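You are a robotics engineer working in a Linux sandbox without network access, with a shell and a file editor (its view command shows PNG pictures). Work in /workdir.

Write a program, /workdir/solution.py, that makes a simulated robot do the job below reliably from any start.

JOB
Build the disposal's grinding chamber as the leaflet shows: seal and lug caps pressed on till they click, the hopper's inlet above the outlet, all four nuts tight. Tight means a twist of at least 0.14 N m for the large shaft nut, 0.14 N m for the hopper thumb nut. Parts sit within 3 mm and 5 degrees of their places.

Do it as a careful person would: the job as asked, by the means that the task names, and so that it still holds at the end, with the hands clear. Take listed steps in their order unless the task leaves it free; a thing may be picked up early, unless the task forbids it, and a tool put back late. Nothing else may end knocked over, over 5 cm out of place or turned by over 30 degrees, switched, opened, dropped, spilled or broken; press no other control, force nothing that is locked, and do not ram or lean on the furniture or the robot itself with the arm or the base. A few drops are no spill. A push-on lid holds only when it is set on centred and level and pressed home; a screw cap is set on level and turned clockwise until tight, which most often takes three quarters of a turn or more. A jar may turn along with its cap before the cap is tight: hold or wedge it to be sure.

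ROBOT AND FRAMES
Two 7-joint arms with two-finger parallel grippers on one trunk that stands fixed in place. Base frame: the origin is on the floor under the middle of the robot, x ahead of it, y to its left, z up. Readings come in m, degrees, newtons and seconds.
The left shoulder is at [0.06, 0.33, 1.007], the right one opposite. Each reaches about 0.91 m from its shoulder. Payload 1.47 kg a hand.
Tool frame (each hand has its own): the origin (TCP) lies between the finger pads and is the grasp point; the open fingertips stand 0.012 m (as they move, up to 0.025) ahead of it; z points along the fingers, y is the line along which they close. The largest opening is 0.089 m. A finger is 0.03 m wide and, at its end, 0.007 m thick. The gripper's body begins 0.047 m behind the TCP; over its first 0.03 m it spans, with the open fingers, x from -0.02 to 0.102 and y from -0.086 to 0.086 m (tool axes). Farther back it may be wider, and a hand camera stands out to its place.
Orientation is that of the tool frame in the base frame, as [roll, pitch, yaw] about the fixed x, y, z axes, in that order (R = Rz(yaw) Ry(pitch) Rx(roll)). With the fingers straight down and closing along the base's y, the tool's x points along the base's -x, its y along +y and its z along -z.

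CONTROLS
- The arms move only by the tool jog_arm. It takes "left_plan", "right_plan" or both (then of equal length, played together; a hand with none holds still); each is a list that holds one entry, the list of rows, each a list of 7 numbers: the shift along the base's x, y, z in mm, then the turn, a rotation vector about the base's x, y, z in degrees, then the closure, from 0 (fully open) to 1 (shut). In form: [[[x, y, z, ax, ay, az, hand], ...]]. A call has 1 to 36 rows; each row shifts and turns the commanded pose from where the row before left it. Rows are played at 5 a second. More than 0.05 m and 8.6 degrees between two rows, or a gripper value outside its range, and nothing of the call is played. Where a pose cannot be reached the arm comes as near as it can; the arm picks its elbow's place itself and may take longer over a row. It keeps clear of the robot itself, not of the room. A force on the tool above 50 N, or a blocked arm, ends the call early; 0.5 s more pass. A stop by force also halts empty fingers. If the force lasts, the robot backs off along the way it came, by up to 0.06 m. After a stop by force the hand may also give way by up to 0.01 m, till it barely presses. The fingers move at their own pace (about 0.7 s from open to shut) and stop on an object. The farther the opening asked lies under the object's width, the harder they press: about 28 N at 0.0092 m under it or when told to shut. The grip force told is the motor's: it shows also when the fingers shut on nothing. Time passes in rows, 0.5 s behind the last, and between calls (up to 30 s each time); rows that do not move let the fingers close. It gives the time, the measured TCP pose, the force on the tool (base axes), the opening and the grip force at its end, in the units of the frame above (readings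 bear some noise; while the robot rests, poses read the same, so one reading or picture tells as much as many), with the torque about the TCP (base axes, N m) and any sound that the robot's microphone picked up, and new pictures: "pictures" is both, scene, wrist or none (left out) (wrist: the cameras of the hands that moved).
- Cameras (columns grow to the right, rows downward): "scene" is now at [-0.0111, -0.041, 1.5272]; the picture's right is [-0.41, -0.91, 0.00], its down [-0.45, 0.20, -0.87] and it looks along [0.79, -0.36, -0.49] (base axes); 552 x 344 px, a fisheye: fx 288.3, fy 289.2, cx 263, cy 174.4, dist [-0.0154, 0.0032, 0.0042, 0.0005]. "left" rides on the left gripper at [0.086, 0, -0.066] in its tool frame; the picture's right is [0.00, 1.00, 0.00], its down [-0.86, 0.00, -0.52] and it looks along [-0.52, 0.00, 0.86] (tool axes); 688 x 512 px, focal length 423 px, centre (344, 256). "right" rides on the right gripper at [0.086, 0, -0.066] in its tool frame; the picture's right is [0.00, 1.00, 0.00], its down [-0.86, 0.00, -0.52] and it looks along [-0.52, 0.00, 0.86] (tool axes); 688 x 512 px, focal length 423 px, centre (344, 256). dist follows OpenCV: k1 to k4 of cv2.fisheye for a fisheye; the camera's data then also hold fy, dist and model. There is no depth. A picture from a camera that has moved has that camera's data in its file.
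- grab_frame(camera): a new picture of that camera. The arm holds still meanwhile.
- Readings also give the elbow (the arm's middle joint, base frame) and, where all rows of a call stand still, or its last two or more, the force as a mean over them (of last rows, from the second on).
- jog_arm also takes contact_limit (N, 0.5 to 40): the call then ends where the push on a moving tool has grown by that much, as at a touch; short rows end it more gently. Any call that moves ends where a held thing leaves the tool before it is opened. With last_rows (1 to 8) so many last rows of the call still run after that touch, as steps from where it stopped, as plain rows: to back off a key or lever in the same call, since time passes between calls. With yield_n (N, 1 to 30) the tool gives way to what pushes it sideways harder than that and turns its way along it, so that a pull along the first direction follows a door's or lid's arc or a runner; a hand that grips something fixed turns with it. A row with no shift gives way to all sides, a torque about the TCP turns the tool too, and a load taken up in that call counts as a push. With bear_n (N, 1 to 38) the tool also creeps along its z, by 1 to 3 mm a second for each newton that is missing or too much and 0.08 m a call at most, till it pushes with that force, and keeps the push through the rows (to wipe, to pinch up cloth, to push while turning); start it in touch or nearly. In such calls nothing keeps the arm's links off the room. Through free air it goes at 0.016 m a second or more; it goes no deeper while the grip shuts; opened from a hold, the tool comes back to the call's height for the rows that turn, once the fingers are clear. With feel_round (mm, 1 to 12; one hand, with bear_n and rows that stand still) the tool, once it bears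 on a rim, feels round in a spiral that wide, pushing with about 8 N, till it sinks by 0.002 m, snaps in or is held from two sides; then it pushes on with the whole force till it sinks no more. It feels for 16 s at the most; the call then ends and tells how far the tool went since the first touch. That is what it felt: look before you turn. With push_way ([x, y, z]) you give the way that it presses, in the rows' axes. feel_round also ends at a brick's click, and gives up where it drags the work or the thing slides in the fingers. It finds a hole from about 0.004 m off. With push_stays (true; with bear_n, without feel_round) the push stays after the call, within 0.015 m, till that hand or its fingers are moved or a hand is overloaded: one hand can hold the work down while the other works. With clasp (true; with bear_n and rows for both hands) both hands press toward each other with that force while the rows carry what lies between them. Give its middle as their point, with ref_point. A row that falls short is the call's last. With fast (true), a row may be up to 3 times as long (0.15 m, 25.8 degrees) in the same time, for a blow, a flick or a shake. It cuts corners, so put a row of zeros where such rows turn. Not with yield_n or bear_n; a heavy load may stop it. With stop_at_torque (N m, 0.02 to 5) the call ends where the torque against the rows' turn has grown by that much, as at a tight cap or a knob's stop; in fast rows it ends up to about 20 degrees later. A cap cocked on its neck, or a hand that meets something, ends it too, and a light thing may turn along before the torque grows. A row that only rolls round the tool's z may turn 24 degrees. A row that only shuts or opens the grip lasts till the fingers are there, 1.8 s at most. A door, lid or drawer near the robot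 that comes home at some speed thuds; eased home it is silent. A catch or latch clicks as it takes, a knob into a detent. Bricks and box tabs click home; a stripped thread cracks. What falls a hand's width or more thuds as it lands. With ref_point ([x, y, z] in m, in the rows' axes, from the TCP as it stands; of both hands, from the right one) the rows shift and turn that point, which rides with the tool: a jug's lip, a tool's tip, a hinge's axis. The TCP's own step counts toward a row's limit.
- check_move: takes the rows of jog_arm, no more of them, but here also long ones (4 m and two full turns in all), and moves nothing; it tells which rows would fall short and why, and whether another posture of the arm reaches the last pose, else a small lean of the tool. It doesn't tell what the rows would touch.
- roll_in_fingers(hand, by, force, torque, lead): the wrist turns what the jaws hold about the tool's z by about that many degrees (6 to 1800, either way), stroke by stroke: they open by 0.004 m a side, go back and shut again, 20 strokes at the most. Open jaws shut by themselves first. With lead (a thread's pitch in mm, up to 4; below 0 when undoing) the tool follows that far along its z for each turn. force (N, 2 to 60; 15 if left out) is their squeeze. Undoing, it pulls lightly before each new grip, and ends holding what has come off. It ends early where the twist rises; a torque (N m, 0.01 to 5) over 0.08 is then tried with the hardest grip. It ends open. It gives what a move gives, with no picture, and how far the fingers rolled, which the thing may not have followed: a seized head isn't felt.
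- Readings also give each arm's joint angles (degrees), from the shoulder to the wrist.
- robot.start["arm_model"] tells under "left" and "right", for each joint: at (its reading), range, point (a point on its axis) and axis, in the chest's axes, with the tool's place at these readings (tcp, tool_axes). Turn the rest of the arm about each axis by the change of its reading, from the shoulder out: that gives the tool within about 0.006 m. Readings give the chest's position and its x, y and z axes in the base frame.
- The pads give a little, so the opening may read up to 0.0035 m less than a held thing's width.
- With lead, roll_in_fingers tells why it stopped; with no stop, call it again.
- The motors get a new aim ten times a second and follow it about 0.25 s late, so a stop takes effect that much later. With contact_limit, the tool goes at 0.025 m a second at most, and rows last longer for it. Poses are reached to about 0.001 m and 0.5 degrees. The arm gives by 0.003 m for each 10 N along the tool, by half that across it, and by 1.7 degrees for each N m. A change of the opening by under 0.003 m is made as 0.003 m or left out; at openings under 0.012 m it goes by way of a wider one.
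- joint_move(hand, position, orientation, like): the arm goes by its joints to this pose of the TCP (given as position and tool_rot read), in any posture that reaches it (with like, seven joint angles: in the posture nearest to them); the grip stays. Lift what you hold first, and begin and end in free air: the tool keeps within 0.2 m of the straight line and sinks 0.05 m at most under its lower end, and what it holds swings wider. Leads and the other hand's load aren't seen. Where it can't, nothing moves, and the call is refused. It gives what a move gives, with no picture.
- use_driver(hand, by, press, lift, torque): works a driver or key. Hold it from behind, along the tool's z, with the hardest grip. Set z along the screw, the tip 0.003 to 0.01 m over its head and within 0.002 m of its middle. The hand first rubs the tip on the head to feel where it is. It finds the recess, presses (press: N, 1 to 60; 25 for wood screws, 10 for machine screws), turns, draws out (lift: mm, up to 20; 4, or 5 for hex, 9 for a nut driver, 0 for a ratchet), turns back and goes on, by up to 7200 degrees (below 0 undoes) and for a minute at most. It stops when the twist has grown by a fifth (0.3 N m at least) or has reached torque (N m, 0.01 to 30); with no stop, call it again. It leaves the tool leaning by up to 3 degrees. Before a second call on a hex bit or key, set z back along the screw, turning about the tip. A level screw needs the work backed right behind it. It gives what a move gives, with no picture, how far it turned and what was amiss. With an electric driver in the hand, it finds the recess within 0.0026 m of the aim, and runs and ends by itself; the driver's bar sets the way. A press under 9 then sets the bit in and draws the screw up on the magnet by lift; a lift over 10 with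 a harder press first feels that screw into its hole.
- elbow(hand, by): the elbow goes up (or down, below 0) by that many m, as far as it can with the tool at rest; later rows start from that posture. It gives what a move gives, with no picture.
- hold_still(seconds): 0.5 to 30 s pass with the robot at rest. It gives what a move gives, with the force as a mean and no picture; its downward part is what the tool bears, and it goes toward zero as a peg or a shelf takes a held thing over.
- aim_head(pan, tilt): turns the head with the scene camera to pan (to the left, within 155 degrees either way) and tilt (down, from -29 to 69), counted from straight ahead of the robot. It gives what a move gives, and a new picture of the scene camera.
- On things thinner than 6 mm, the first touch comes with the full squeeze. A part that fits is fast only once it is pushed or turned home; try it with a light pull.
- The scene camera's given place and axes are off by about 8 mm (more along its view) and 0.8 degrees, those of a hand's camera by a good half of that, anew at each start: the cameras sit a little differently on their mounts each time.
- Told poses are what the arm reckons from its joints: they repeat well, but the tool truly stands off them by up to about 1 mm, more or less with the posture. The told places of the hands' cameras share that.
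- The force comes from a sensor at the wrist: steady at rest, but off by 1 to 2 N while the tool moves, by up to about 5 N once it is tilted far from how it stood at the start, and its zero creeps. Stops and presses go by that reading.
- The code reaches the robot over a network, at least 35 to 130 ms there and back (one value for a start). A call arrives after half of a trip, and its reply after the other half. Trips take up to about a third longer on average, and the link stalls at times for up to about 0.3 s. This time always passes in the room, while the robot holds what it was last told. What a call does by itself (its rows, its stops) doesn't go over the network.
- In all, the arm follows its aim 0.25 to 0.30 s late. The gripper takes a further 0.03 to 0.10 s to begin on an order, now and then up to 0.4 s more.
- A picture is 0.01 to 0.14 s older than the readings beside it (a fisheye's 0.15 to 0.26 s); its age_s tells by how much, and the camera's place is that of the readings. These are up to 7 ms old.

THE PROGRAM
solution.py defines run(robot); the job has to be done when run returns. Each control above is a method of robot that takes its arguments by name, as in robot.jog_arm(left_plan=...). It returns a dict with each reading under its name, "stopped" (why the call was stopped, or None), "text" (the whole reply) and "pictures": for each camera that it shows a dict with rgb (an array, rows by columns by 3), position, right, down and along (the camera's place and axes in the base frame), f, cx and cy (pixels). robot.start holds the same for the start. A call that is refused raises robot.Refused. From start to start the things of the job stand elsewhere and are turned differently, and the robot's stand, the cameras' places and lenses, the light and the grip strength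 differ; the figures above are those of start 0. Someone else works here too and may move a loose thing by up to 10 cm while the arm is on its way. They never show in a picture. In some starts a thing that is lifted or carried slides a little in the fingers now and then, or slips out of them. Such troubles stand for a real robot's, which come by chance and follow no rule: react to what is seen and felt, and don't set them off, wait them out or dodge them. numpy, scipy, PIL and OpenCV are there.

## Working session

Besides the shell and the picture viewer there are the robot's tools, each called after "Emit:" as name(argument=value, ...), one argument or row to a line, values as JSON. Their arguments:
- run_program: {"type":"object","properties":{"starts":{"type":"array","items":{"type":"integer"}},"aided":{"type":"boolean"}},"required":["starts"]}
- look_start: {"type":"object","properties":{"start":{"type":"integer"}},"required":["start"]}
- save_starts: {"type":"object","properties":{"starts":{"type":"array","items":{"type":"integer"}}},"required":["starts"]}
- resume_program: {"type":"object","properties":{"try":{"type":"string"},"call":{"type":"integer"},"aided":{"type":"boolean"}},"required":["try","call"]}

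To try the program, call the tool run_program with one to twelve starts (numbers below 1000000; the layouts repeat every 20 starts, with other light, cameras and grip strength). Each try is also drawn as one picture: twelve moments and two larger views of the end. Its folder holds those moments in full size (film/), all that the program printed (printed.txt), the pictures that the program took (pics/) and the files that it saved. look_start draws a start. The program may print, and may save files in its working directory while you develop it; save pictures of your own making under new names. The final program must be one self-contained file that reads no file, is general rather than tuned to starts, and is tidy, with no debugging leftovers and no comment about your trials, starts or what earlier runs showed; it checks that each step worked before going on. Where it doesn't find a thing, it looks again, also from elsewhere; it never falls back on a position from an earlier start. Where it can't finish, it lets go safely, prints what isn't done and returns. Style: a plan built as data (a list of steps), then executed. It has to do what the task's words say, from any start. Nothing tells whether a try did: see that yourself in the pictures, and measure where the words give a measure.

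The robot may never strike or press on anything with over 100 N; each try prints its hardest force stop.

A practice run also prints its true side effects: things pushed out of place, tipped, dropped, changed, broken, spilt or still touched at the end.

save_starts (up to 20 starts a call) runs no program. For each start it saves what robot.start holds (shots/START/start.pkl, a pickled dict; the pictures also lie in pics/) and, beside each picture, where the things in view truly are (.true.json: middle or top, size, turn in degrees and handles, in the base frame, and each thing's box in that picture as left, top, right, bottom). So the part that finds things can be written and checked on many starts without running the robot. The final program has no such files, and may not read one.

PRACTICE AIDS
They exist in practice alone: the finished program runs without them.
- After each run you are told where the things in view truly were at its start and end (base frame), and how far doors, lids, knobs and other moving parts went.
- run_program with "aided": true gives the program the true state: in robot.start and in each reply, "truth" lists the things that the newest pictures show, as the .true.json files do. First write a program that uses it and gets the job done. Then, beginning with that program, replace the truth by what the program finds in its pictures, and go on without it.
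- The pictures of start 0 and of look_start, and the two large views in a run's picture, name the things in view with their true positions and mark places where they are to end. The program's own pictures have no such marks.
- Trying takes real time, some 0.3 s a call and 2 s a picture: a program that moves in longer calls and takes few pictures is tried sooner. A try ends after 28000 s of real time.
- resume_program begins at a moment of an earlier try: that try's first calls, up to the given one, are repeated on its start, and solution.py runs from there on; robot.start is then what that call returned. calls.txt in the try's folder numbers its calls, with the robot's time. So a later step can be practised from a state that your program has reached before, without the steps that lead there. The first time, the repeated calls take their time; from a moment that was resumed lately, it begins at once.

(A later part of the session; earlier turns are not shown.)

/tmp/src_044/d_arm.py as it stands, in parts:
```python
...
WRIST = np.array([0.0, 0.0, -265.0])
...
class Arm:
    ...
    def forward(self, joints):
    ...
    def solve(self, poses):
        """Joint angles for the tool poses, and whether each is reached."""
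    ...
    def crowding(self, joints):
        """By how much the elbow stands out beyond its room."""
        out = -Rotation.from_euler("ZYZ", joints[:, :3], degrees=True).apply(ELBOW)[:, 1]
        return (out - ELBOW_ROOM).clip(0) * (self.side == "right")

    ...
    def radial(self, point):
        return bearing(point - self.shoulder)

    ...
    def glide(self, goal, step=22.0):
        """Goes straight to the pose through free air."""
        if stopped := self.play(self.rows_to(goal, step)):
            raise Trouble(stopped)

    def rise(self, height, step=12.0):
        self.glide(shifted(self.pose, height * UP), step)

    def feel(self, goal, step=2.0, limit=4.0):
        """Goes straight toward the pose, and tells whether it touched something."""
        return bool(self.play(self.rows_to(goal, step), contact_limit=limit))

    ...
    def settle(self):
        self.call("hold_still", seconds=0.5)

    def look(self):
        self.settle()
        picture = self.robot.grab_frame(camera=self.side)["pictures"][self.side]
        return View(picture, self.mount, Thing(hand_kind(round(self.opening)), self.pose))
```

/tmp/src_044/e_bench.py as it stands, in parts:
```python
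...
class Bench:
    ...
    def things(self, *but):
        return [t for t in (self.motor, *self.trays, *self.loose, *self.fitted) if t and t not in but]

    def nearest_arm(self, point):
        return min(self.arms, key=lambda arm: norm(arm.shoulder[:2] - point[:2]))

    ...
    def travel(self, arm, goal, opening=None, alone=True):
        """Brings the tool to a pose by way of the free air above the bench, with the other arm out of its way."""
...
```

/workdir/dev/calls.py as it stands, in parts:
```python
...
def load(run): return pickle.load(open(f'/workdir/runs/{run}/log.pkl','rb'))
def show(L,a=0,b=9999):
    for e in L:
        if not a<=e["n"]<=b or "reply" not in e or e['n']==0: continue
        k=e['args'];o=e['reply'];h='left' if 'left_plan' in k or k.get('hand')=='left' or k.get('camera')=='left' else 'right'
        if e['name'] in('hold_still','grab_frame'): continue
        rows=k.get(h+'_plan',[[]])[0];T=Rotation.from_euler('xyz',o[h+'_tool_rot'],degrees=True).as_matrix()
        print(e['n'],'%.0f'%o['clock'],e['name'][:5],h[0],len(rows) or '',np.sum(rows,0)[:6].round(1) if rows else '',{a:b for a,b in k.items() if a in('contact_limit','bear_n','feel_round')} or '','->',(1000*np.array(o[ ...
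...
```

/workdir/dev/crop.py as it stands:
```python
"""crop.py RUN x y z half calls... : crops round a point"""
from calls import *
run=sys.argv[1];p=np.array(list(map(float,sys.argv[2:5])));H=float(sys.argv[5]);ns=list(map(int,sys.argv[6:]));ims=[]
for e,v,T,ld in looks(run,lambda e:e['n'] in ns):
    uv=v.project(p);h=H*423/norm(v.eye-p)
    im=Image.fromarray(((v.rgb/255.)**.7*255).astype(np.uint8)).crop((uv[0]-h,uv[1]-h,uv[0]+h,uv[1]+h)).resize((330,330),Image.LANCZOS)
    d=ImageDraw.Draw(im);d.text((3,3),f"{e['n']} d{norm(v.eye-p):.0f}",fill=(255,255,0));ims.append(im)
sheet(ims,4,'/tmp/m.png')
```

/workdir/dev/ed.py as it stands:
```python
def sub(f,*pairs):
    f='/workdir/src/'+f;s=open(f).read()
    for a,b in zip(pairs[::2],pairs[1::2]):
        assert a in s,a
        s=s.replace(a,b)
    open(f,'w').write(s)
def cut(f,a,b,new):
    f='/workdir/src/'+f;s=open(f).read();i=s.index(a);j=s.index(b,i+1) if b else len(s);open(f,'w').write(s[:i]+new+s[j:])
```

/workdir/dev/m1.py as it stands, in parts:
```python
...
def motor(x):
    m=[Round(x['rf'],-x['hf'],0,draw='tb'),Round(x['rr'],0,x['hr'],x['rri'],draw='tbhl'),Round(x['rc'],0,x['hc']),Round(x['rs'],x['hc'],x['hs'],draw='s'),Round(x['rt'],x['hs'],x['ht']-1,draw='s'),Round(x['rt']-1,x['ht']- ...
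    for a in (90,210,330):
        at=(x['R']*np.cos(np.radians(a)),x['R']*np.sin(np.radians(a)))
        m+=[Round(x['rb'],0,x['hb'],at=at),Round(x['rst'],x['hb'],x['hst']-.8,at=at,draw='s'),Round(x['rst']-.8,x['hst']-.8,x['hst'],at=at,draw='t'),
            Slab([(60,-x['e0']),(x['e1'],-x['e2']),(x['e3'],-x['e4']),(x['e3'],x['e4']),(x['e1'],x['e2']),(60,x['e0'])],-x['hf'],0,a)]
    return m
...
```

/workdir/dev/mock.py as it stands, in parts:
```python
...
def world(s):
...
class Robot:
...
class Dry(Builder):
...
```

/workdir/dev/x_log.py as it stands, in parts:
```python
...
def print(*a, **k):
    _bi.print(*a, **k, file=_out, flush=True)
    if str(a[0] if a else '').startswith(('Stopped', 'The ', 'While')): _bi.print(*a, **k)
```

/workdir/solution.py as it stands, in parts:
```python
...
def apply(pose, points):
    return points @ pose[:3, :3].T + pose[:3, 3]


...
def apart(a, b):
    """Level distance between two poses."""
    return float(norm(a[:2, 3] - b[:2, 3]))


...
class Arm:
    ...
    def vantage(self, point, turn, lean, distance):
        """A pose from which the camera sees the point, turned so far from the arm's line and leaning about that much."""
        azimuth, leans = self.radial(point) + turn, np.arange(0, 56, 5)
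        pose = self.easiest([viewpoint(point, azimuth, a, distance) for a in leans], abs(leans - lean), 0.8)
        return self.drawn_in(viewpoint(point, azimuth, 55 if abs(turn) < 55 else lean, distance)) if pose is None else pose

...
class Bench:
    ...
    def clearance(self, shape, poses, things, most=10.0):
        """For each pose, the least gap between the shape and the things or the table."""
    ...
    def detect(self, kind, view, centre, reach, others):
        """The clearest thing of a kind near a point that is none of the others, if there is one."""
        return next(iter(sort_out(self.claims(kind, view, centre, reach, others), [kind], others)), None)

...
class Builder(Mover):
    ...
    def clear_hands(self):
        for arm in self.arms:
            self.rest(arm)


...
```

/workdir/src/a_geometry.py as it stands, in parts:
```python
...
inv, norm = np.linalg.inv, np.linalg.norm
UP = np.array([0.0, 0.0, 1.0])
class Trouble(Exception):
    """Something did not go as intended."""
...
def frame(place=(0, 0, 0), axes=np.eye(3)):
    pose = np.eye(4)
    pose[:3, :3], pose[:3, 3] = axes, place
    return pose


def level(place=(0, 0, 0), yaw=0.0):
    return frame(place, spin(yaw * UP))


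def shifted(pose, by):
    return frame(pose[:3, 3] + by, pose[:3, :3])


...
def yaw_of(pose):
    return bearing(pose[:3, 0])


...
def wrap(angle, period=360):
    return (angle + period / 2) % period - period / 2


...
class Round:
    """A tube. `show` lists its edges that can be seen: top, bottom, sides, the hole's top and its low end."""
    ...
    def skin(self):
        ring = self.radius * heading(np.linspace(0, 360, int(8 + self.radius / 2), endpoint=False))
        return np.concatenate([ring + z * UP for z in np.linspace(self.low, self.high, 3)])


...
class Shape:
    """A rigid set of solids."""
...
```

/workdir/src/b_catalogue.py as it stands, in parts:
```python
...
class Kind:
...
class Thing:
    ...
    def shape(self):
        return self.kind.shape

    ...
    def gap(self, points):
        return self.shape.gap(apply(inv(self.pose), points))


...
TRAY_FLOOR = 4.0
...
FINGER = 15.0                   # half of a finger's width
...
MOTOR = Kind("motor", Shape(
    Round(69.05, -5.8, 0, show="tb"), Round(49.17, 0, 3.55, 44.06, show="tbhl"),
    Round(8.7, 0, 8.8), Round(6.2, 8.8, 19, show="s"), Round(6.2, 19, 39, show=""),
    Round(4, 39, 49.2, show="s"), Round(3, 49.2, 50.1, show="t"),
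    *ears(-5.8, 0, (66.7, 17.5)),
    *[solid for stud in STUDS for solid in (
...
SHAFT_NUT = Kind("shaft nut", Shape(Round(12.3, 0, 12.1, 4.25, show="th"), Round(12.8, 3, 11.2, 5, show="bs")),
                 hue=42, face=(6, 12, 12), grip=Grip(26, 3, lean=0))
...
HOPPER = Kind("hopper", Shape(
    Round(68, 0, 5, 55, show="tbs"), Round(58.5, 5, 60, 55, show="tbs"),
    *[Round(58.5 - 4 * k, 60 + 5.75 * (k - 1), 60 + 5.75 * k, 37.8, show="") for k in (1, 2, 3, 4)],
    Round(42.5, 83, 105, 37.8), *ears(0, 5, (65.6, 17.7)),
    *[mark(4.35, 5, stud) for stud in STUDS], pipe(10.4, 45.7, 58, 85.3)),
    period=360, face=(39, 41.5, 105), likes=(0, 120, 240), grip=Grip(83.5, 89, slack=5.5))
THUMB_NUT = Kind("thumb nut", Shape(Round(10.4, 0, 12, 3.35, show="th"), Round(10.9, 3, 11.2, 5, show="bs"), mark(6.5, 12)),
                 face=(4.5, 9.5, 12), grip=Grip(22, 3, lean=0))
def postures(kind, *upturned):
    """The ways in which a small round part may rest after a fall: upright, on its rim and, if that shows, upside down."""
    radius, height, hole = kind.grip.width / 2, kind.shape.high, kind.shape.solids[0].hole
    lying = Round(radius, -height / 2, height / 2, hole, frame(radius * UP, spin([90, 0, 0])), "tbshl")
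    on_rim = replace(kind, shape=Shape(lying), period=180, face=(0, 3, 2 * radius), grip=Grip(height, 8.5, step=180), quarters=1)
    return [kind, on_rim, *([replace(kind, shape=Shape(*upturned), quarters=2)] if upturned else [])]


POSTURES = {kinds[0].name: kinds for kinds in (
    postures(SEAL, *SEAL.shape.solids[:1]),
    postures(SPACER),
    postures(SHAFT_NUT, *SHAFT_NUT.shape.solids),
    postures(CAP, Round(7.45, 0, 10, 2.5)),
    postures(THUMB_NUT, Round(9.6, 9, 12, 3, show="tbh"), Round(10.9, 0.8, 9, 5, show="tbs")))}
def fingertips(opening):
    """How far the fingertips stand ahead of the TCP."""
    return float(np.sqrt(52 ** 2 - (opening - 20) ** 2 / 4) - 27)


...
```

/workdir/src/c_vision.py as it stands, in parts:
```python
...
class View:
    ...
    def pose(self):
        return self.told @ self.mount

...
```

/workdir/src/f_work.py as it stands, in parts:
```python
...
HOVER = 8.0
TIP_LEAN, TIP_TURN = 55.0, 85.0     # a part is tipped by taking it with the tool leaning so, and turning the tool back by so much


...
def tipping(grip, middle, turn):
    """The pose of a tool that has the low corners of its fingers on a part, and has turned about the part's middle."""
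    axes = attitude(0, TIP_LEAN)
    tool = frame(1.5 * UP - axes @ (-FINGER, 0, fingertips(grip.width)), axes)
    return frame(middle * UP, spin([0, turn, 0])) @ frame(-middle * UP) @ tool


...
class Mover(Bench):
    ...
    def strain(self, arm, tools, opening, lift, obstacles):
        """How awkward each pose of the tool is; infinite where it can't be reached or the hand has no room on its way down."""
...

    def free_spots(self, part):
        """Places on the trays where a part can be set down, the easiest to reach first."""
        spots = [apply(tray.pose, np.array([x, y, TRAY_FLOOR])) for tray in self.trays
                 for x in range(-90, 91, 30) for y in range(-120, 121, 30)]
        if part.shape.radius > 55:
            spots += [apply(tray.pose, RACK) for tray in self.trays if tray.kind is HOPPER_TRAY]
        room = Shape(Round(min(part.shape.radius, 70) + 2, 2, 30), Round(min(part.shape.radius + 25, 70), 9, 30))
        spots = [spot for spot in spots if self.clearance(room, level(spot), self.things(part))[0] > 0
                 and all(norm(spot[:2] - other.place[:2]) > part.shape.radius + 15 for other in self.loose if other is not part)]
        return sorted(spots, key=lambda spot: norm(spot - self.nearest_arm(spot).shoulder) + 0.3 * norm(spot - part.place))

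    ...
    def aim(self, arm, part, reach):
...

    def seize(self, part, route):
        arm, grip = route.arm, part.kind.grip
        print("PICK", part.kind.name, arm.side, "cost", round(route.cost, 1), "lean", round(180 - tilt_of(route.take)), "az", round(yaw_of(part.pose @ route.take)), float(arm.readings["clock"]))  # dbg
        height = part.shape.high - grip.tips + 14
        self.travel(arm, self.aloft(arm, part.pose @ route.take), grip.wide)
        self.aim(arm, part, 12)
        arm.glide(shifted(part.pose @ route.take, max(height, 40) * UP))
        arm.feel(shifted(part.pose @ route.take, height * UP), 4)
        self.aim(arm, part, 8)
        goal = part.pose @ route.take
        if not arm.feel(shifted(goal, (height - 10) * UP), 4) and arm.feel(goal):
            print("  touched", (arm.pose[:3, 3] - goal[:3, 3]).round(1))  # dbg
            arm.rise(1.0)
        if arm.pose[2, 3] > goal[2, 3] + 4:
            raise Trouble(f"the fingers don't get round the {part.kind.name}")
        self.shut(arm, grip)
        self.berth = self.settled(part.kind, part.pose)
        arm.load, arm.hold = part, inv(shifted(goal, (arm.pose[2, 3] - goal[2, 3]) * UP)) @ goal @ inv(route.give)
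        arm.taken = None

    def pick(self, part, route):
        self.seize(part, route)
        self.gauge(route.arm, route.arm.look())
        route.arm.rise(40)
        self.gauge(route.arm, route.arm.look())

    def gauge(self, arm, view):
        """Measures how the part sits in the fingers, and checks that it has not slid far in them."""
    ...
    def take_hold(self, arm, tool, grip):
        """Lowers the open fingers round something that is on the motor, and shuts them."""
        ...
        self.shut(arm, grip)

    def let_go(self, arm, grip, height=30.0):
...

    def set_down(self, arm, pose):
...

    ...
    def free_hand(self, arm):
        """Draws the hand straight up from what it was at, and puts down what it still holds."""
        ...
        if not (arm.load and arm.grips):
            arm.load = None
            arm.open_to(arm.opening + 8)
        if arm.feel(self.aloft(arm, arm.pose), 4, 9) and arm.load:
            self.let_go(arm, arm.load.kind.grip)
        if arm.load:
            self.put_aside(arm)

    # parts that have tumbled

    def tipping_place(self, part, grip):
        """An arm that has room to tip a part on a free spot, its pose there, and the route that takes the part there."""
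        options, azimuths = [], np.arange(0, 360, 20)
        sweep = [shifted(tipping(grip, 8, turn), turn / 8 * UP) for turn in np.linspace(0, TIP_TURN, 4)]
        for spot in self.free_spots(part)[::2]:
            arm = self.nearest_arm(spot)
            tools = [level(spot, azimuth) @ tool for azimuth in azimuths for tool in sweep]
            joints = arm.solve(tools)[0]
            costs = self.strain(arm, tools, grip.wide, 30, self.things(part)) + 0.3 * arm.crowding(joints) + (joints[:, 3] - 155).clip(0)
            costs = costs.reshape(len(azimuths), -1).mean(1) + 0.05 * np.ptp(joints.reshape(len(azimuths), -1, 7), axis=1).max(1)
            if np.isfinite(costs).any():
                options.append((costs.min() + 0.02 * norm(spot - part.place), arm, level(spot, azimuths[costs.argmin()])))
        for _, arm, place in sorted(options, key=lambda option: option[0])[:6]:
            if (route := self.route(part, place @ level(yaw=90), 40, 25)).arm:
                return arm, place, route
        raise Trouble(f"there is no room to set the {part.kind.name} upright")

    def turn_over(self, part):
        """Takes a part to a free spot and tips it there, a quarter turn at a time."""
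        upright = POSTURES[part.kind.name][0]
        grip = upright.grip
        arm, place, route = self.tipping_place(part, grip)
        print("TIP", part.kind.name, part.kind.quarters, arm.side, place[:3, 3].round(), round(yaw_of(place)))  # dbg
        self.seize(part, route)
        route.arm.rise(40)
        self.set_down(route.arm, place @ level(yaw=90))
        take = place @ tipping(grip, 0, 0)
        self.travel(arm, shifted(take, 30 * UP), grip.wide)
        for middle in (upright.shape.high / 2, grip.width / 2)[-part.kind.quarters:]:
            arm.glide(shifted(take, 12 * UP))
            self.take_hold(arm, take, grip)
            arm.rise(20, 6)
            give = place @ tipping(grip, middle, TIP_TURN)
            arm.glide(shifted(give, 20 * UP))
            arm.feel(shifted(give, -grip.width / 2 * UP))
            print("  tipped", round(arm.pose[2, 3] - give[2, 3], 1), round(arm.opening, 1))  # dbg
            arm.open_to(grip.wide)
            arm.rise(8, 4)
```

```bash
cd /workdir/dev; python3 - <<'E'
from ed import *
sub('a_geometry.py','for z in np.linspace(self.low, self.high, 3)])','for z in np.linspace(self.low, self.high, 3 + int((self.high - self.low) / 40))])')
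sub('f_work.py',
"""TIP_LEAN, TIP_TURN = 55.0, 85.0     # a part is tipped by taking it with the tool leaning so, and turning the tool back by so much
""","""TIP_LEAN = 42.0                 # a part is tipped by taking it with the tool leaning so far,
TIP_TURNS = {1: 60, 2: 77}      # and turning the tool back: from its rim onto its base, or from its top onto its rim
""",
"""    tool = frame(1.5 * UP - axes @ (-FINGER, 0, fingertips(grip.width)), axes)
""","""    tool = frame((-3, 0, 1.5) - axes @ (-FINGER, 0, fingertips(grip.width)), axes)
""")
cut('f_work.py','    # parts that have tumbled',None,'''    # parts that have tumbled

    def tipping_place(self, part, grip, turn):
        """A free spot where an arm has room to tip a part, as a pose along the tool's azimuth, and the route to it."""
        top = max(thing.place[2] + thing.shape.high for thing in (self.motor, *self.fitted)) - self.motor.place[2]
        obstacles = [*self.things(part), Thing(Kind("room for the wrist", Shape(Round(125, 0, top + 25))), self.motor.pose)]
        sweep = [shifted(tipping(grip, 8, angle), angle / 8 * UP) for angle in np.linspace(0, turn, 4)]
        options = []
        for spot in self.free_spots(part)[::2]:
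            arm = self.nearest_arm(spot)
            for azimuth in arm.radial(spot) + np.array([-110, -90, -70, 70, 90, 110]):
                joints = arm.solve(tools := level(spot, azimuth) @ sweep)[0]
                if joints[:, 5].min() > 25 and abs(joints[:, 6]).max() < 150:
                    costs = self.strain(arm, tools, grip.wide, 30, obstacles) + 0.3 * arm.crowding(joints) + (joints[:, 3] - 150).clip(0)
                    options.append((costs.mean() + 0.02 * norm(spot - part.place), level(spot, azimuth)))
        for cost, place in sorted(options, key=lambda option: option[0])[:12]:
            if np.isfinite(cost) and (route := self.route(part, place @ level(yaw=-90), 40, 25)).arm:
                return place, route
        raise Trouble(f"there is no room to set the {part.kind.name} upright")

    def tip(self, part):
        """Takes a part to a free spot and tips it there by a quarter turn."""
        upright, turn = POSTURES[part.kind.name][0], TIP_TURNS[part.kind.quarters]
        place, route = self.tipping_place(part, upright.grip, turn)
        arm, grip = self.nearest_arm(place[:3, 3]), upright.grip
        print("TIP", part.kind.name, part.kind.quarters, arm.side, place[:3, 3].round(), round(yaw_of(place)))  # dbg
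        self.pick(part, route)
        self.set_down(route.arm, place @ level(yaw=-90))
        self.travel(arm, shifted(place @ tipping(grip, 0, 0), 35 * UP), grip.wide)
        self.aim(arm, part, 8)
        place = level(part.place, yaw_of(place))
        self.take_hold(arm, place @ tipping(grip, 0, 0), grip)
        arm.settle()
        arm.rise(20, 6)
        tool = place @ tipping(grip, part.shape.high / 2, turn)
        arm.glide(shifted(tool, 20 * UP))
        arm.feel(shifted(tool, -10 * UP))
        print("  tipped", round(arm.pose[2, 3] - tool[2, 3], 1), round(arm.opening, 1))  # dbg
        self.let_go(arm, grip)
''')
sub('f_work.py',
"""    def seize(self, part, route):
        arm, grip""","""    def pick(self, part, route):
        arm, grip""",
"""        arm.taken = None

    def pick(self, part, route):
        self.seize(part, route)
        self.gauge(route.arm, route.arm.look())
        route.arm.rise(40)
        self.gauge(route.arm, route.arm.look())
""","""        arm.taken = None
        self.gauge(arm, arm.look())
        arm.rise(40)
        self.gauge(arm, arm.look())
""")
E
cat > tipm.py <<'E'
import sys
sys.argv,args=sys.argv[:1],sys.argv[1:]
exec(open('mock.py').read())
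for n in map(int,args):
  for stage in (0,1):
    r=Robot(n%20);b=r.b=Dry(r);W=world(n);b.motor=[t for t in W if t.kind is MOTOR][0];b.trays=W[-2:];b.loose=[t for t in W if t.kind.grip and (not stage or t.kind is THUMB_NUT)]
    b.main=b.arms[1]
    for a in b.arms: a.calibrated=True
    if stage: b.fitted=[Thing(HOPPER,shifted(b.motor.pose,8*UP))]
    part=[t for t in b.loose if t.kind is (THUMB_NUT if stage else SHAFT_NUT)][0];t=time.time()
    try:
        place,route=b.tipping_place(part,part.kind.grip,77);arm=b.nearest_arm(place[:3,3])
        q=arm.solve([place@tipping(part.kind.grip,8,a) for a in (0,30,60,77)])[0]
        P(n,arm.side,place[:2,3].round(),round(wrap(yaw_of(place)-arm.radial(place[:3,3]))),route.arm.side,q[0].round(),q[-1].round(),arm.crowding(q).max().round(),round(time.time()-t,1))
    except Trouble as e: P(n,e)
E
export OMP_NUM_THREADS=1; python3 tipm.py 0 1 2 4 6 8 9 13 17 19; python3 crop.py 045_start120 626 -416 752 24 47 52 58 64 70
```

```text
0 right [ 568. -458.] -110 right [ 27.  50. -35.  92.  -9.  68. 127.] [  4.  34. -35. 117.  72.  57.  45.] 5.0 2.3
0 right [ 572. -487.] -110 right [ 23.  52. -35.  88.  -8.  70. 126.] [  1.  36. -35. 115.  72.  58.  46.] 11.0 10.2
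1 right [ 436. -400.] -90 right [ 44.  21. -35. 136. -37.  49. 141.] [  6.  20. -35. 136.  56.  58.  28.] 21.0 2.1
1 right [ 496. -400.] -70 right [ 41.  22. -35. 136. -54.  37. 135.] [  7.  36. -35. 112.  49.  73.  22.] 0.0 6.3
2 right [ 563. -343.] -70 right [ 46.  31. -35. 124. -46.  36. 126.] [ 13.  45. -35.  97.  52.  79.  26.] 0.0 2.2
2 right [ 599. -399.] -70 right [ 38.  37. -35. 116. -39.  36. 119.] [  4.  52. -35.  85.  54.  84.  29.] 0.0 8.5
4 right [ 606. -380.] -70 right [ 40.  38. -35. 115. -38.  36. 119.] [  6.  53. -35.  83.  54.  84.  30.] 0.0 2.5
4 right [ 599. -439.] -110 right [ 28.  55. -35.  83.  -7.  72. 125.] [  7.  38. -35. 111.  72.  59.  47.] 0.0 9.5
6 right [ 300. -760.] -90 right [-13.  37. -35. 114. -26.  50. 126.] [-45.  36. -35. 112.  60.  67.  34.] 44.0 1.4
6 right [ 214. -677.] -70 right [-19.  13. -28. 146. -62.  42. 144.] [-49.  26. -35. 126.  46.  66.  20.] 17.0 7.0
8 there is no room to set the shaft nut upright
8 right [ 492. -386.] -70 right [ 44.  21. -35. 137. -55.  37. 136.] [  9.  35. -35. 114.  49.  72.  22.] 0.0 7.0
9 right [ 606. -472.] -110 right [ 23.  57. -35.  78.  -7.  73. 124.] [  3.  40. -35. 108.  72.  60.  48.] 6.0 2.4
9 right [ 636. -468.] -110 right [ 20.  63. -35.  67.  -5.  78. 122.] [  3.  44. -35. 101.  72.  62.  51.] 5.0 9.9
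13 right [ 601. -326.] -70 right [ 46.  36. -35. 117. -40.  36. 120.] [ 12.  51. -35.  86.  54.  83.  29.] 0.0 2.3
13 right [ 603. -386.] -70 right [ 39.  37. -35. 116. -39.  36. 119.] [  6.  52. -35.  84.  54.  84.  29.] 0.0 9.8
17 right [ 610. -371.] -70 right [ 41.  38. -35. 115. -38.  36. 118.] [  7.  53. -35.  82.  54.  85.  30.] 0.0 1.4
17 right [ 612. -401.] -70 right [ 37.  39. -35. 114. -37.  36. 117.] [  4.  54. -35.  81.  55.  85.  31.] 1.0 6.9
19 right [ 497. -447.] -70 right [ 35.  24. -35. 134. -53.  37. 134.] [  1.  37. -35. 110.  50.  74.  23.] 12.0 2.3
19 right [ 496. -477.] -110 right [ 28.  40. -35. 109. -14.  63. 133.] [  1.  25. -35. 130.  71.  52.  40.] 13.0 11.2
```

View /tmp/m.png

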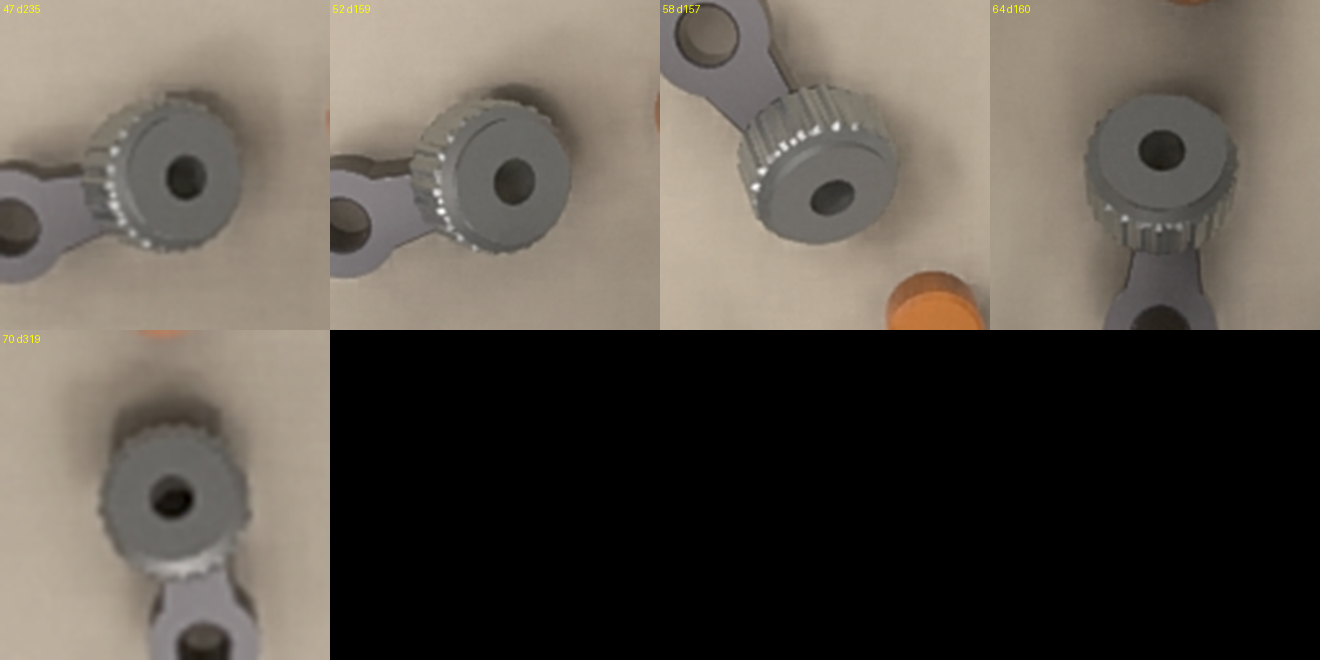

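```bash
cd /workdir/dev; python3 - <<'E'
from ed import *
sub('f_work.py',
"""        options = []
        for spot in self.free_spots(part)[::2]:
            arm = self.nearest_arm(spot)
""","""        spots, options = self.free_spots(part, 28), []
        for spot in spots[::len(spots) // 25 + 1]:
            arm = self.nearest_arm(spot)
""",
'''    def free_spots(self, part):
        """Places on the trays where a part can be set down, the easiest to reach first."""
        spots = [apply(tray.pose, np.array([x, y, TRAY_FLOOR])) for tray in self.trays
                 for x in range(-90, 91, 30) for y in range(-120, 121, 30)]
''','''    def free_spots(self, part, room=0.0):
        """Places on the trays where a part can be set down, with that much room round them, the easiest to reach first."""
        spots = [apply(tray.pose, np.array([x, y, TRAY_FLOOR])) for tray in self.trays
                 for x in range(-90, 91, 30) for y in range(-120, 121, 30)]
        spots = [spot for spot in spots if all(other.gap(spot[None] + 3 * UP) > room for other in self.loose if other is not part)]
''',
"""        room = Shape(Round(min(part.shape.radius, 70) + 2, 2, 30), Round(min(part.shape.radius + 25, 70), 9, 30))
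        spots = [spot for spot in spots if self.clearance(room, level(spot)""","""        held = Shape(Round(min(part.shape.radius, 70) + 2, 2, 30), Round(min(part.shape.radius + 25, 70), 9, 30))
        spots = [spot for spot in spots if self.clearance(held, level(spot)""")
E
export OMP_NUM_THREADS=1; python3 tipm.py 0 1 8 6 17
cat > x_tip.py <<'E'

def _views(b, part, arm, tag):
    for turn, lean, dist in ((0, 25, 410), (0, 10, 165), (-70, 20, 165)):
        b.travel(arm, arm.vantage(part.place, turn, lean, dist), 40)
        arm.look()
        print('VIEW', tag, part.kind.name, b.robot.n, part.place.round(1))
def _tiptest(b, name):
    part = min((t for t in b.loose if t.kind.name == name), key=lambda t: apart(t.pose, b.motor.pose)); P = POSTURES[name]
    _o = b.tipping_place
    def tp(*a): r = _o(*a); b._p = r[0]; return r
    b.tipping_place = tp
    part.kind = replace(P[0], quarters=2)
    try:
        b.tip(part)
        part.kind, part.pose = P[1], level(part.place, yaw_of(b._p) - 90)
        _views(b, part, b.active, 1)
        part.pose = b.detect(P[1], b.active.look(), part.place, 40, b.things(part)).pose
        part.pose = level(part.place, yaw_of(b._p) - 90 + wrap(yaw_of(part.pose) - yaw_of(b._p) + 90, 180))
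        b.tip(part)
        part.kind = P[0]
        _views(b, part, b.active, 2)
    except Exception as e:
        print('While', repr(e)); b.free_hand(b.active)
    b.tipping_place = _o
def _run2(robot):
    b = Builder(robot)
    for name in _TESTS: _tiptest(b, name)
    b.clear_hands()
_run = _run2
E
python3 - <<'E'
from ed import *
sub('b_catalogue.py','shape=Shape(lying), period=180,','shape=Shape(lying), period=360, likes=(0, 180),')
E
python3 res.py 044_start120 4; cat x_tip.py >> ../solution.py; echo "_TESTS=['thumb nut','lug cap','shaft nut','shaft seal','shaft spacer']" >> ../solution.py
```

```text
0 right [ 568. -458.] -110 right [ 27.  50. -35.  92.  -9.  68. 127.] [  4.  34. -35. 117.  72.  57.  45.] 5.0 2.8
0 right [ 601. -484.] -110 right [ 22.  57. -35.  79.  -7.  73. 124.] [  2.  40. -35. 108.  72.  60.  48.] 10.0 3.8
1 right [ 406. -400.] -70 right [ 30.   8. -20. 150. -65.  44. 148.] [  5.  22. -35. 132.  45.  64.  19.] 25.0 1.7
1 right [ 496. -340.] -110 right [ 47.  36. -35. 114. -16.  61. 135.] [ 18.  21. -35. 135.  70.  51.  38.] 0.0 2.4
8 right [ 462. -416.] -70 right [ 40.  18. -35. 141. -58.  39. 139.] [  5.  31. -35. 119.  48.  70.  21.] 10.0 1.6
8 right [ 492. -416.] -70 right [ 39.  22. -35. 136. -54.  37. 135.] [  5.  35. -35. 113.  49.  73.  22.] 3.0 2.2
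6 right [ 279. -739.] -90 right [-12.  33. -35. 121. -29.  49. 130.] [-45.  32. -35. 119.  59.  65.  32.] 31.0 1.8
6 right [ 214. -677.] -70 right [-19.  13. -28. 146. -62.  42. 144.] [-49.  26. -35. 126.  46.  66.  20.] 17.0 2.7
17 right [ 610. -371.] -70 right [ 41.  38. -35. 115. -38.  36. 118.] [  7.  53. -35.  82.  54.  85.  30.] 0.0 1.7
17 right [ 612. -401.] -70 right [ 37.  39. -35. 114. -37.  36. 117.] [  4.  54. -35.  81.  55.  85.  31.] 1.0 2.8
call 104 (+ the earlier offset, if that try was resumed itself)
```

Emit:
resume_program(
  try="044_start120",
  call=104,
  aided=true,
)

```text
start 120: the program ran to its end; ended at 709 s after 314 calls; force stops 1, the hardest at 50 N; side effects: none; picture: runs/046_start120/film.png
truly, at the start (base frame, m): compact disposal motor middle [0.667, -0.132, 0.825], turned -97.0 degrees; shaft spacer middle [0.564, -0.398, 0.749], turned -83.0 degrees; flywheel middle [0.791, -0.464, 0.754], turned -83.0 degrees; swivel lug middle [0.615, -0.339, 0.748], turned -83.0 degrees; swivel lug middle [0.622, -0.395, 0.748], turned -83.0 degrees; grind ring middle [0.773, -0.343, 0.762], turned -83.0 degrees; body gasket middle [0.591, 0.199, 0.756], turned -90.0 degrees; hopper middle [0.744, 0.146, 0.796], turned -90.0 degrees; shaft seal middle [0.557, -0.343, 0.748], turned -83.0 degrees; large shaft nut middle [0.57, -0.454, 0.75], turned -83.0 degrees; lug cap middle [0.628, -0.447, 0.749], turned -83.0 degrees; lug cap middle [0.635, -0.503, 0.749], turned -83.0 degrees; hopper thumb nut middle [0.577, -0.509, 0.75], turned -83.0 degrees; hopper thumb nut middle [0.679, -0.385, 0.75], turned -83.0 degrees; hopper thumb nut middle [0.686, -0.44, 0.75], turned -83.0 degrees; flywheel tray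 middle [0.684, -0.412, 0.745], turned -83.0 degrees
truly, at the end (base frame, m): compact disposal motor middle [0.631, -0.131, 0.825], turned -97.0 degrees; shaft spacer middle [0.571, 0.073, 0.749], turned 133.0 degrees; flywheel middle [0.791, -0.464, 0.754], turned -83.0 degrees; grind ring middle [0.773, -0.343, 0.762], turned -83.0 degrees; body gasket middle [0.591, 0.199, 0.756], turned -90.0 degrees; hopper middle [0.744, 0.146, 0.796], turned -90.0 degrees; shaft seal middle [0.557, -0.343, 0.748], turned -83.0 degrees
While Trouble('stopped in row 10 (right hand): the arm was blocked (forearm on something outside); the commanded pose is now the measured one')
While Trouble('stopped in row 8 (right hand): the force on the tool passed its limit at 50 N (the readings are from after the stop); the commanded pose is now the measured one')
While Trouble('stopped in row 3 (right hand): the arm was blocked; the commanded pose is now the measured one')
```

```bash
cd /workdir/dev; cat ../runs/046_start120/out.txt | cut -c1-170 | grep -v "spot\|firm"; python3 - <<'E'
from calls import *
L=load('046_start120')
class R: start=pickle.load(open('/workdir/shots/0/start.pkl','rb'))
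a=Arm(R,'right')
for i,e in enumerate(L):
    if 'reply' in e and e['n'] and e['reply']['stopped'] and 'as was asked' not in e['reply']['stopped']:
        show(L,e['n']-4,e['n'])
        for k in L[i-2:i+1]:
            q=np.array(k['reply']['right_joint angles']);_,p,ax,pv=a.forward(q[None]);print('   ',k['n'],q,'elb',pv[0,3].round(),'wr',pv[0,5].round(),ax[0,5],k['args'].get('like'))
E
```

```text
TIP thumb nut 2 right [ 696. -503.  743.] -105
PICK thumb nut right cost 0.2 lean 0 az -30 186.9
  grip 22.0 28.1 [0.  0.2 0.6]
  grip 22.0 27.9 [ 0.2  1.4 -0.5]
While Trouble('stopped in row 10 (right hand): the arm was blocked (forearm on something outside); the commanded pose is now the measured one')
TIP lug cap 2 right [ 629. -451.  743.] -122
PICK lug cap right cost 0.3 lean 0 az -30 259.1
  grip 14.8 27.7 [0.  0.4 0.2]
  grip 14.8 28.0 [-0.8  1.7  1.2]
  tipped 10.5 14.8
VIEW 1 lug cap 83 [ 630.3 -451.7  743.4]
VIEW 1 lug cap 88 [ 630.3 -451.7  743.4]
VIEW 1 lug cap 94 [ 630.3 -451.7  743.4]
TIP lug cap 1 right [ 629. -451.  743.] -122
PICK lug cap right cost 0.1 lean 0 az -35 346.4
  grip 10.4 28.0 [-0.2  0.3  0.1]
  grip 14.8 27.5 [-0.1  1.4 -0.4]
  tipped 2.6 14.8
VIEW 2 lug cap 140 [ 630.7 -450.5  743.5]
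VIEW 2 lug cap 145 [ 630.7 -450.5  743.5]
VIEW 2 lug cap 151 [ 630.7 -450.5  743.5]
TIP shaft nut 2 right [ 569. -458.  743.] -124
PICK shaft nut right cost 0.1 lean 0 az -30 434.5
  grip 26.0 27.0 [0.3 0.5 0.9]
  grip 24.9 27.7 [ 0.3  1.4 -0.1]
  tipped 9.7 24.9
While Trouble('stopped in row 8 (right hand): the force on the tool passed its limit at 50 N (the readings are from after the stop); the commanded pose is now the measure
TIP shaft seal 2 left [564. 103. 743.] -134
PICK shaft seal right cost 1.2 lean 0 az 0 504.3
While Trouble('stopped in row 3 (right hand): the arm was blocked; the commanded pose is now the measured one')
TIP shaft spacer 2 left [564. 103. 743.] -134
PICK shaft spacer right cost 0.7 lean 0 az -30 513.1
  grip 26.0 27.6 [-0.2  0.2  0.4]
  grip 25.6 28.0 [ 0.4 -0.4 -0.7]
  tipped 10.9 25.6
VIEW 1 shaft spacer 243 [566.6 104.5 743.6]
VIEW 1 shaft spacer 248 [566.6 104.5 743.6]
VIEW 1 shaft spacer 254 [566.6 104.5 743.6]
TIP shaft spacer 1 left [564.  73. 743.] 43
PICK shaft spacer left cost 7.3 lean 0 az 133 606.2
  grip 10.1 27.9 [ 0.6  0.2 -0.8]
  grip 26.0 27.6 [ 0.9  0.3 -1.2]
  tipped 0.4 26.0
VIEW 2 shaft spacer 300 [566.1  71.2 743.5]
VIEW 2 shaft spacer 305 [566.1  71.2 743.5]
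VIEW 2 shaft spacer 311 [566.1  71.2 743.5]
32 239 jog_a r 1 [0. 0. 0. 0. 0. 0.]  -> [ 697.7 -496.4  773.3] az-105 w22.0 F [ 0.3  1.4 -0.4] M0.01 
35 242 jog_a r 4 [ 0.  0. 20.  0.  0.  0.]  -> [ 697.3 -496.   793.4] az-105 w22.0 F [ 0.   1.4 -0.9] M0.03 
36 245 jog_a r 10 [ -6.9 -29.3 -10.2  74.5 -20.4  -0. ]  -> [ 691.  -522.5  783.1] az-105 w22.0 F [-0.3 -0.9  0. ] M0.00 stopped in row 10 (right hand): the arm was blocked (forearm on something outside); the commanded pose is now 
    34 [ 16.1  65.3 -32.4  63.6 -12.8  66.8 109.7] elb [ 341. -278. 1089.] wr [ 668. -335.  973.] [-0.14  0.76 -0.63] None
    35 [ 16.5  63.1 -32.8  64.2 -13.   68.  108.8] elb [ 338. -277. 1100.] wr [ 667. -335.  993.] [-0.13  0.76 -0.64] None
    36 [-28.3  56.5   2.1  65.5  32.4  68.9  63.2] elb [ 302. -458. 1125.] wr [ 598. -606. 1009.] [0.63 0.61 0.48] None
187 493 jog_a r 10 [-16.9 -25.2 -10.7  63.9 -43.    0.1]  -> [ 557.4 -475.5  783.2] az-124 w24.9 F [-0.3 -1.2  0. ] M0.03 
188 496 jog_a r 15 [ -0.2  -0.2 -29.9  -0.1  -0.5  -0.2] {'contact_limit': 4.0} -> [ 557.2 -475.6  773. ] az-124 w24.9 F [-0.1 -1.   0.4] M0.05 stopped in row 8 (right hand): the force on the tool changed by as much as was asked; the commanded pose now l
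189 497 jog_a r 1 [0. 0. 0. 0. 0. 0.]  -> [ 557.2 -475.6  773. ] az-124 w34.0 F [-0.1 -1.3  0.4] M0.05 
190 498 jog_a r 6 [ 0.  0. 30.  0.  0.  0.]  -> [ 556.9 -475.6  802.4] az-124 w34.0 F [-0.3 -1.2  0.3] M0.03 
191 501 jog_a r 9 [  0.    0.  181.9   0.    0.    0. ]  -> [ 556.3 -474.4  932.6] az-124 w34.0 F [-0.6 -1.4  0.9] M0.01 stopped in row 8 (right hand): the force on the tool passed its limit at 50 N (the readings are from after the
    189 [-25.3  27.5  -1.8 118.6  55.7  44.6  52.3] elb [ 224. -409. 1243.] wr [ 450. -528. 1002.] [0.87 0.2  0.45] None
    190 [-24.7  23.5  -2.8 119.2  53.1  46.9  55.7] elb [ 209. -401. 1255.] wr [ 446. -528. 1030.] [0.84 0.25 0.47] None
    191 [-23.5   9.5  -5.8 116.4  42.8  59.2  70.3] elb [ 150. -375. 1287.] wr [ 430. -534. 1150.] [0.71 0.45 0.54] None
190 498 jog_a r 6 [ 0.  0. 30.  0.  0.  0.]  -> [ 556.9 -475.6  802.4] az-124 w34.0 F [-0.3 -1.2  0.3] M0.03 
191 501 jog_a r 9 [  0.    0.  181.9   0.    0.    0. ]  -> [ 556.3 -474.4  932.6] az-124 w34.0 F [-0.6 -1.4  0.9] M0.01 stopped in row 8 (right hand): the force on the tool passed its limit at 50 N (the readings are from after the
193 503 jog_a r 1 [0. 0. 0. 0. 0. 0.]  -> [ 556.  -474.5  932.4] az-124 w42.0 F [-0.4 -1.2  0.3] M0.02 
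194 504 jog_a r 13 [ 0.   0.  51.3  0.   0.   0. ] {'contact_limit': 9} -> [ 554.4 -471.4  935.8] az-124 w42.0 F [ 0.4 -1.   0.5] M0.06 stopped in row 4 (right hand): the arm was blocked; the commanded pose is now the measured one
    192 [-23.6   9.4  -5.8 116.5  42.8  59.2  70.2] elb [ 149. -375. 1288.] wr [ 430. -535. 1150.] [0.71 0.45 0.54] None
    193 [-23.6   9.4  -5.8 116.5  42.8  59.2  70.2] elb [ 149. -375. 1288.] wr [ 430. -535. 1150.] [0.71 0.45 0.54] None
    194 [-23.4   9.   -5.8 116.4  42.2  60.   71. ] elb [ 147. -373. 1288.] wr [ 430. -533. 1153.] [0.7  0.47 0.54] None
191 501 jog_a r 9 [  0.    0.  181.9   0.    0.    0. ]  -> [ 556.3 -474.4  932.6] az-124 w34.0 F [-0.6 -1.4  0.9] M0.01 stopped in row 8 (right hand): the force on the tool passed its limit at 50 N (the readings are from after the
193 503 jog_a r 1 [0. 0. 0. 0. 0. 0.]  -> [ 556.  -474.5  932.4] az-124 w42.0 F [-0.4 -1.2  0.3] M0.02 
194 504 jog_a r 13 [ 0.   0.  51.3  0.   0.   0. ] {'contact_limit': 9} -> [ 554.4 -471.4  935.8] az-124 w42.0 F [ 0.4 -1.   0.5] M0.06 stopped in row 4 (right hand): the arm was blocked; the commanded pose is now the measured one
195 509 jog_a r 3 [ 0.   0.  48.2  0.   0.   0. ]  -> [ 555.5 -468.9  962.5] az-124 w42.0 F [-0.2 -1.1  0.4] M0.02 stopped in row 3 (right hand): the arm was blocked; the commanded pose is now the measured one
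    193 [-23.6   9.4  -5.8 116.5  42.8  59.2  70.2] elb [ 149. -375. 1288.] wr [ 430. -535. 1150.] [0.71 0.45 0.54] None
    194 [-23.4   9.   -5.8 116.4  42.2  60.   71. ] elb [ 147. -373. 1288.] wr [ 430. -533. 1153.] [0.7  0.47 0.54] None
    195 [-23.2   6.9  -5.9 114.7  40.6  62.5  73.7] elb [ 138. -369. 1292.] wr [ 428. -532. 1178.] [0.67 0.5  0.55] None
```

```bash
cd /workdir/dev; python3 crop.py 046_start120 630.5 -451 751 22 83 88 94 140 145 151; cp /tmp/m.png /tmp/m1.png;  python3 crop.py 046_start120 566 100 753 30 243 248 254; python3 -c "
from PIL import Image
a=Image.open('/tmp/m1.png');b=Image.open('/tmp/m.png');M=Image.new('RGB',(a.width,a.height+b.height));M.paste(a,(0,0));M.paste(b,(0,a.height));M.save('/tmp/m.png')"
cat > tipa.py <<'E'
import sys
sys.argv,args=sys.argv[:1],sys.argv[1:]
exec(open('mock.py').read())
for n in map(int,args):
    r=Robot(n%20);b=r.b=Dry(r);W=world(n);tray=W[-2];arm=b.arms[1];P('layout',n,tray.place.round(),round(yaw_of(tray.pose)))
    sweep=[tipping(THUMB_NUT.grip,8,a) for a in np.linspace(0,77,6)]
    for y in (-120,-60,0,60):
      for x in (-30,30):
        spot=apply(tray.pose,np.array([x,y,4.]));out=[]
        for az in range(-180,180,15):
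            T=level(spot,az)@sweep;q,ok=arm.solve(T);lat=apply(inv(tray.pose),T[:,:3,:3]@WRIST+T[:,:3,3])[:,0]
            if ok.all() and abs(lat).max()<125: out.append('%d:%d/%d/%d'%(az,q[:,5].min(),abs(q[:,4]).max(),abs(q[:,6]).max()))
        P(' ',spot[:2].round(),*out)
E
python3 tipa.py 0 8 17
```

```text
layout 0 [ 683. -413.  740.] -83
  [ 561. -398.] -180:-34/66/161 -165:20/112/151 -150:27/96/142 -15:-37/116/124 0:-44/90/82 15:20/122/135 30:28/104/134
  [ 568. -458.] -180:18/119/157 -165:24/103/147 -150:32/90/137 -15:-39/109/111 0:16/132/132 15:25/113/131 30:34/97/133
  [ 620. -391.] 30:32/103/127
  [ 628. -450.] 30:37/97/126
  [ 680. -383.]
  [ 687. -443.]
  [ 739. -376.]
  [ 747. -436.]
layout 8 [ 430. -327.  740.] -89
  [ 310. -299.]
  [ 311. -359.]
  [ 370. -298.] -150:6/127/163 -15:5/138/164 30:9/130/155
  [ 371. -358.] -165:4/134/166 -150:12/108/159 -30:7/130/161 15:7/137/157 30:13/111/152
  [ 430. -297.] -150:6/125/157 -15:5/138/159 0:-56/20/21 15:-61/33/19 30:9/130/156
  [ 431. -357.] -165:3/136/161 -150:10/109/151 -30:8/128/156 -15:-56/25/20 0:-60/18/16 15:6/140/160 30:13/113/152
  [ 490. -296.] -150:11/117/150 -15:0/139/160 0:-48/23/21 15:-48/106/103 30:13/125/148
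  [ 491. -356.] -180:-39/68/166 -165:8/129/154 -150:15/106/147 -30:5/126/155 0:-51/44/33 15:10/138/154 30:18/113/145
layout 17 [ 728. -335.  740.] -87
  [ 607. -311.] -150:26/102/148 0:-36/117/123 15:17/130/128 30:26/113/128
  [ 610. -371.] -150:30/97/143 -30:2/120/153 15:21/122/127 30:30/106/128
  [ 667. -308.]
  [ 670. -368.]
  [ 727. -305.]
  [ 730. -365.]
  [ 787. -302.]
  [ 790. -362.]
```

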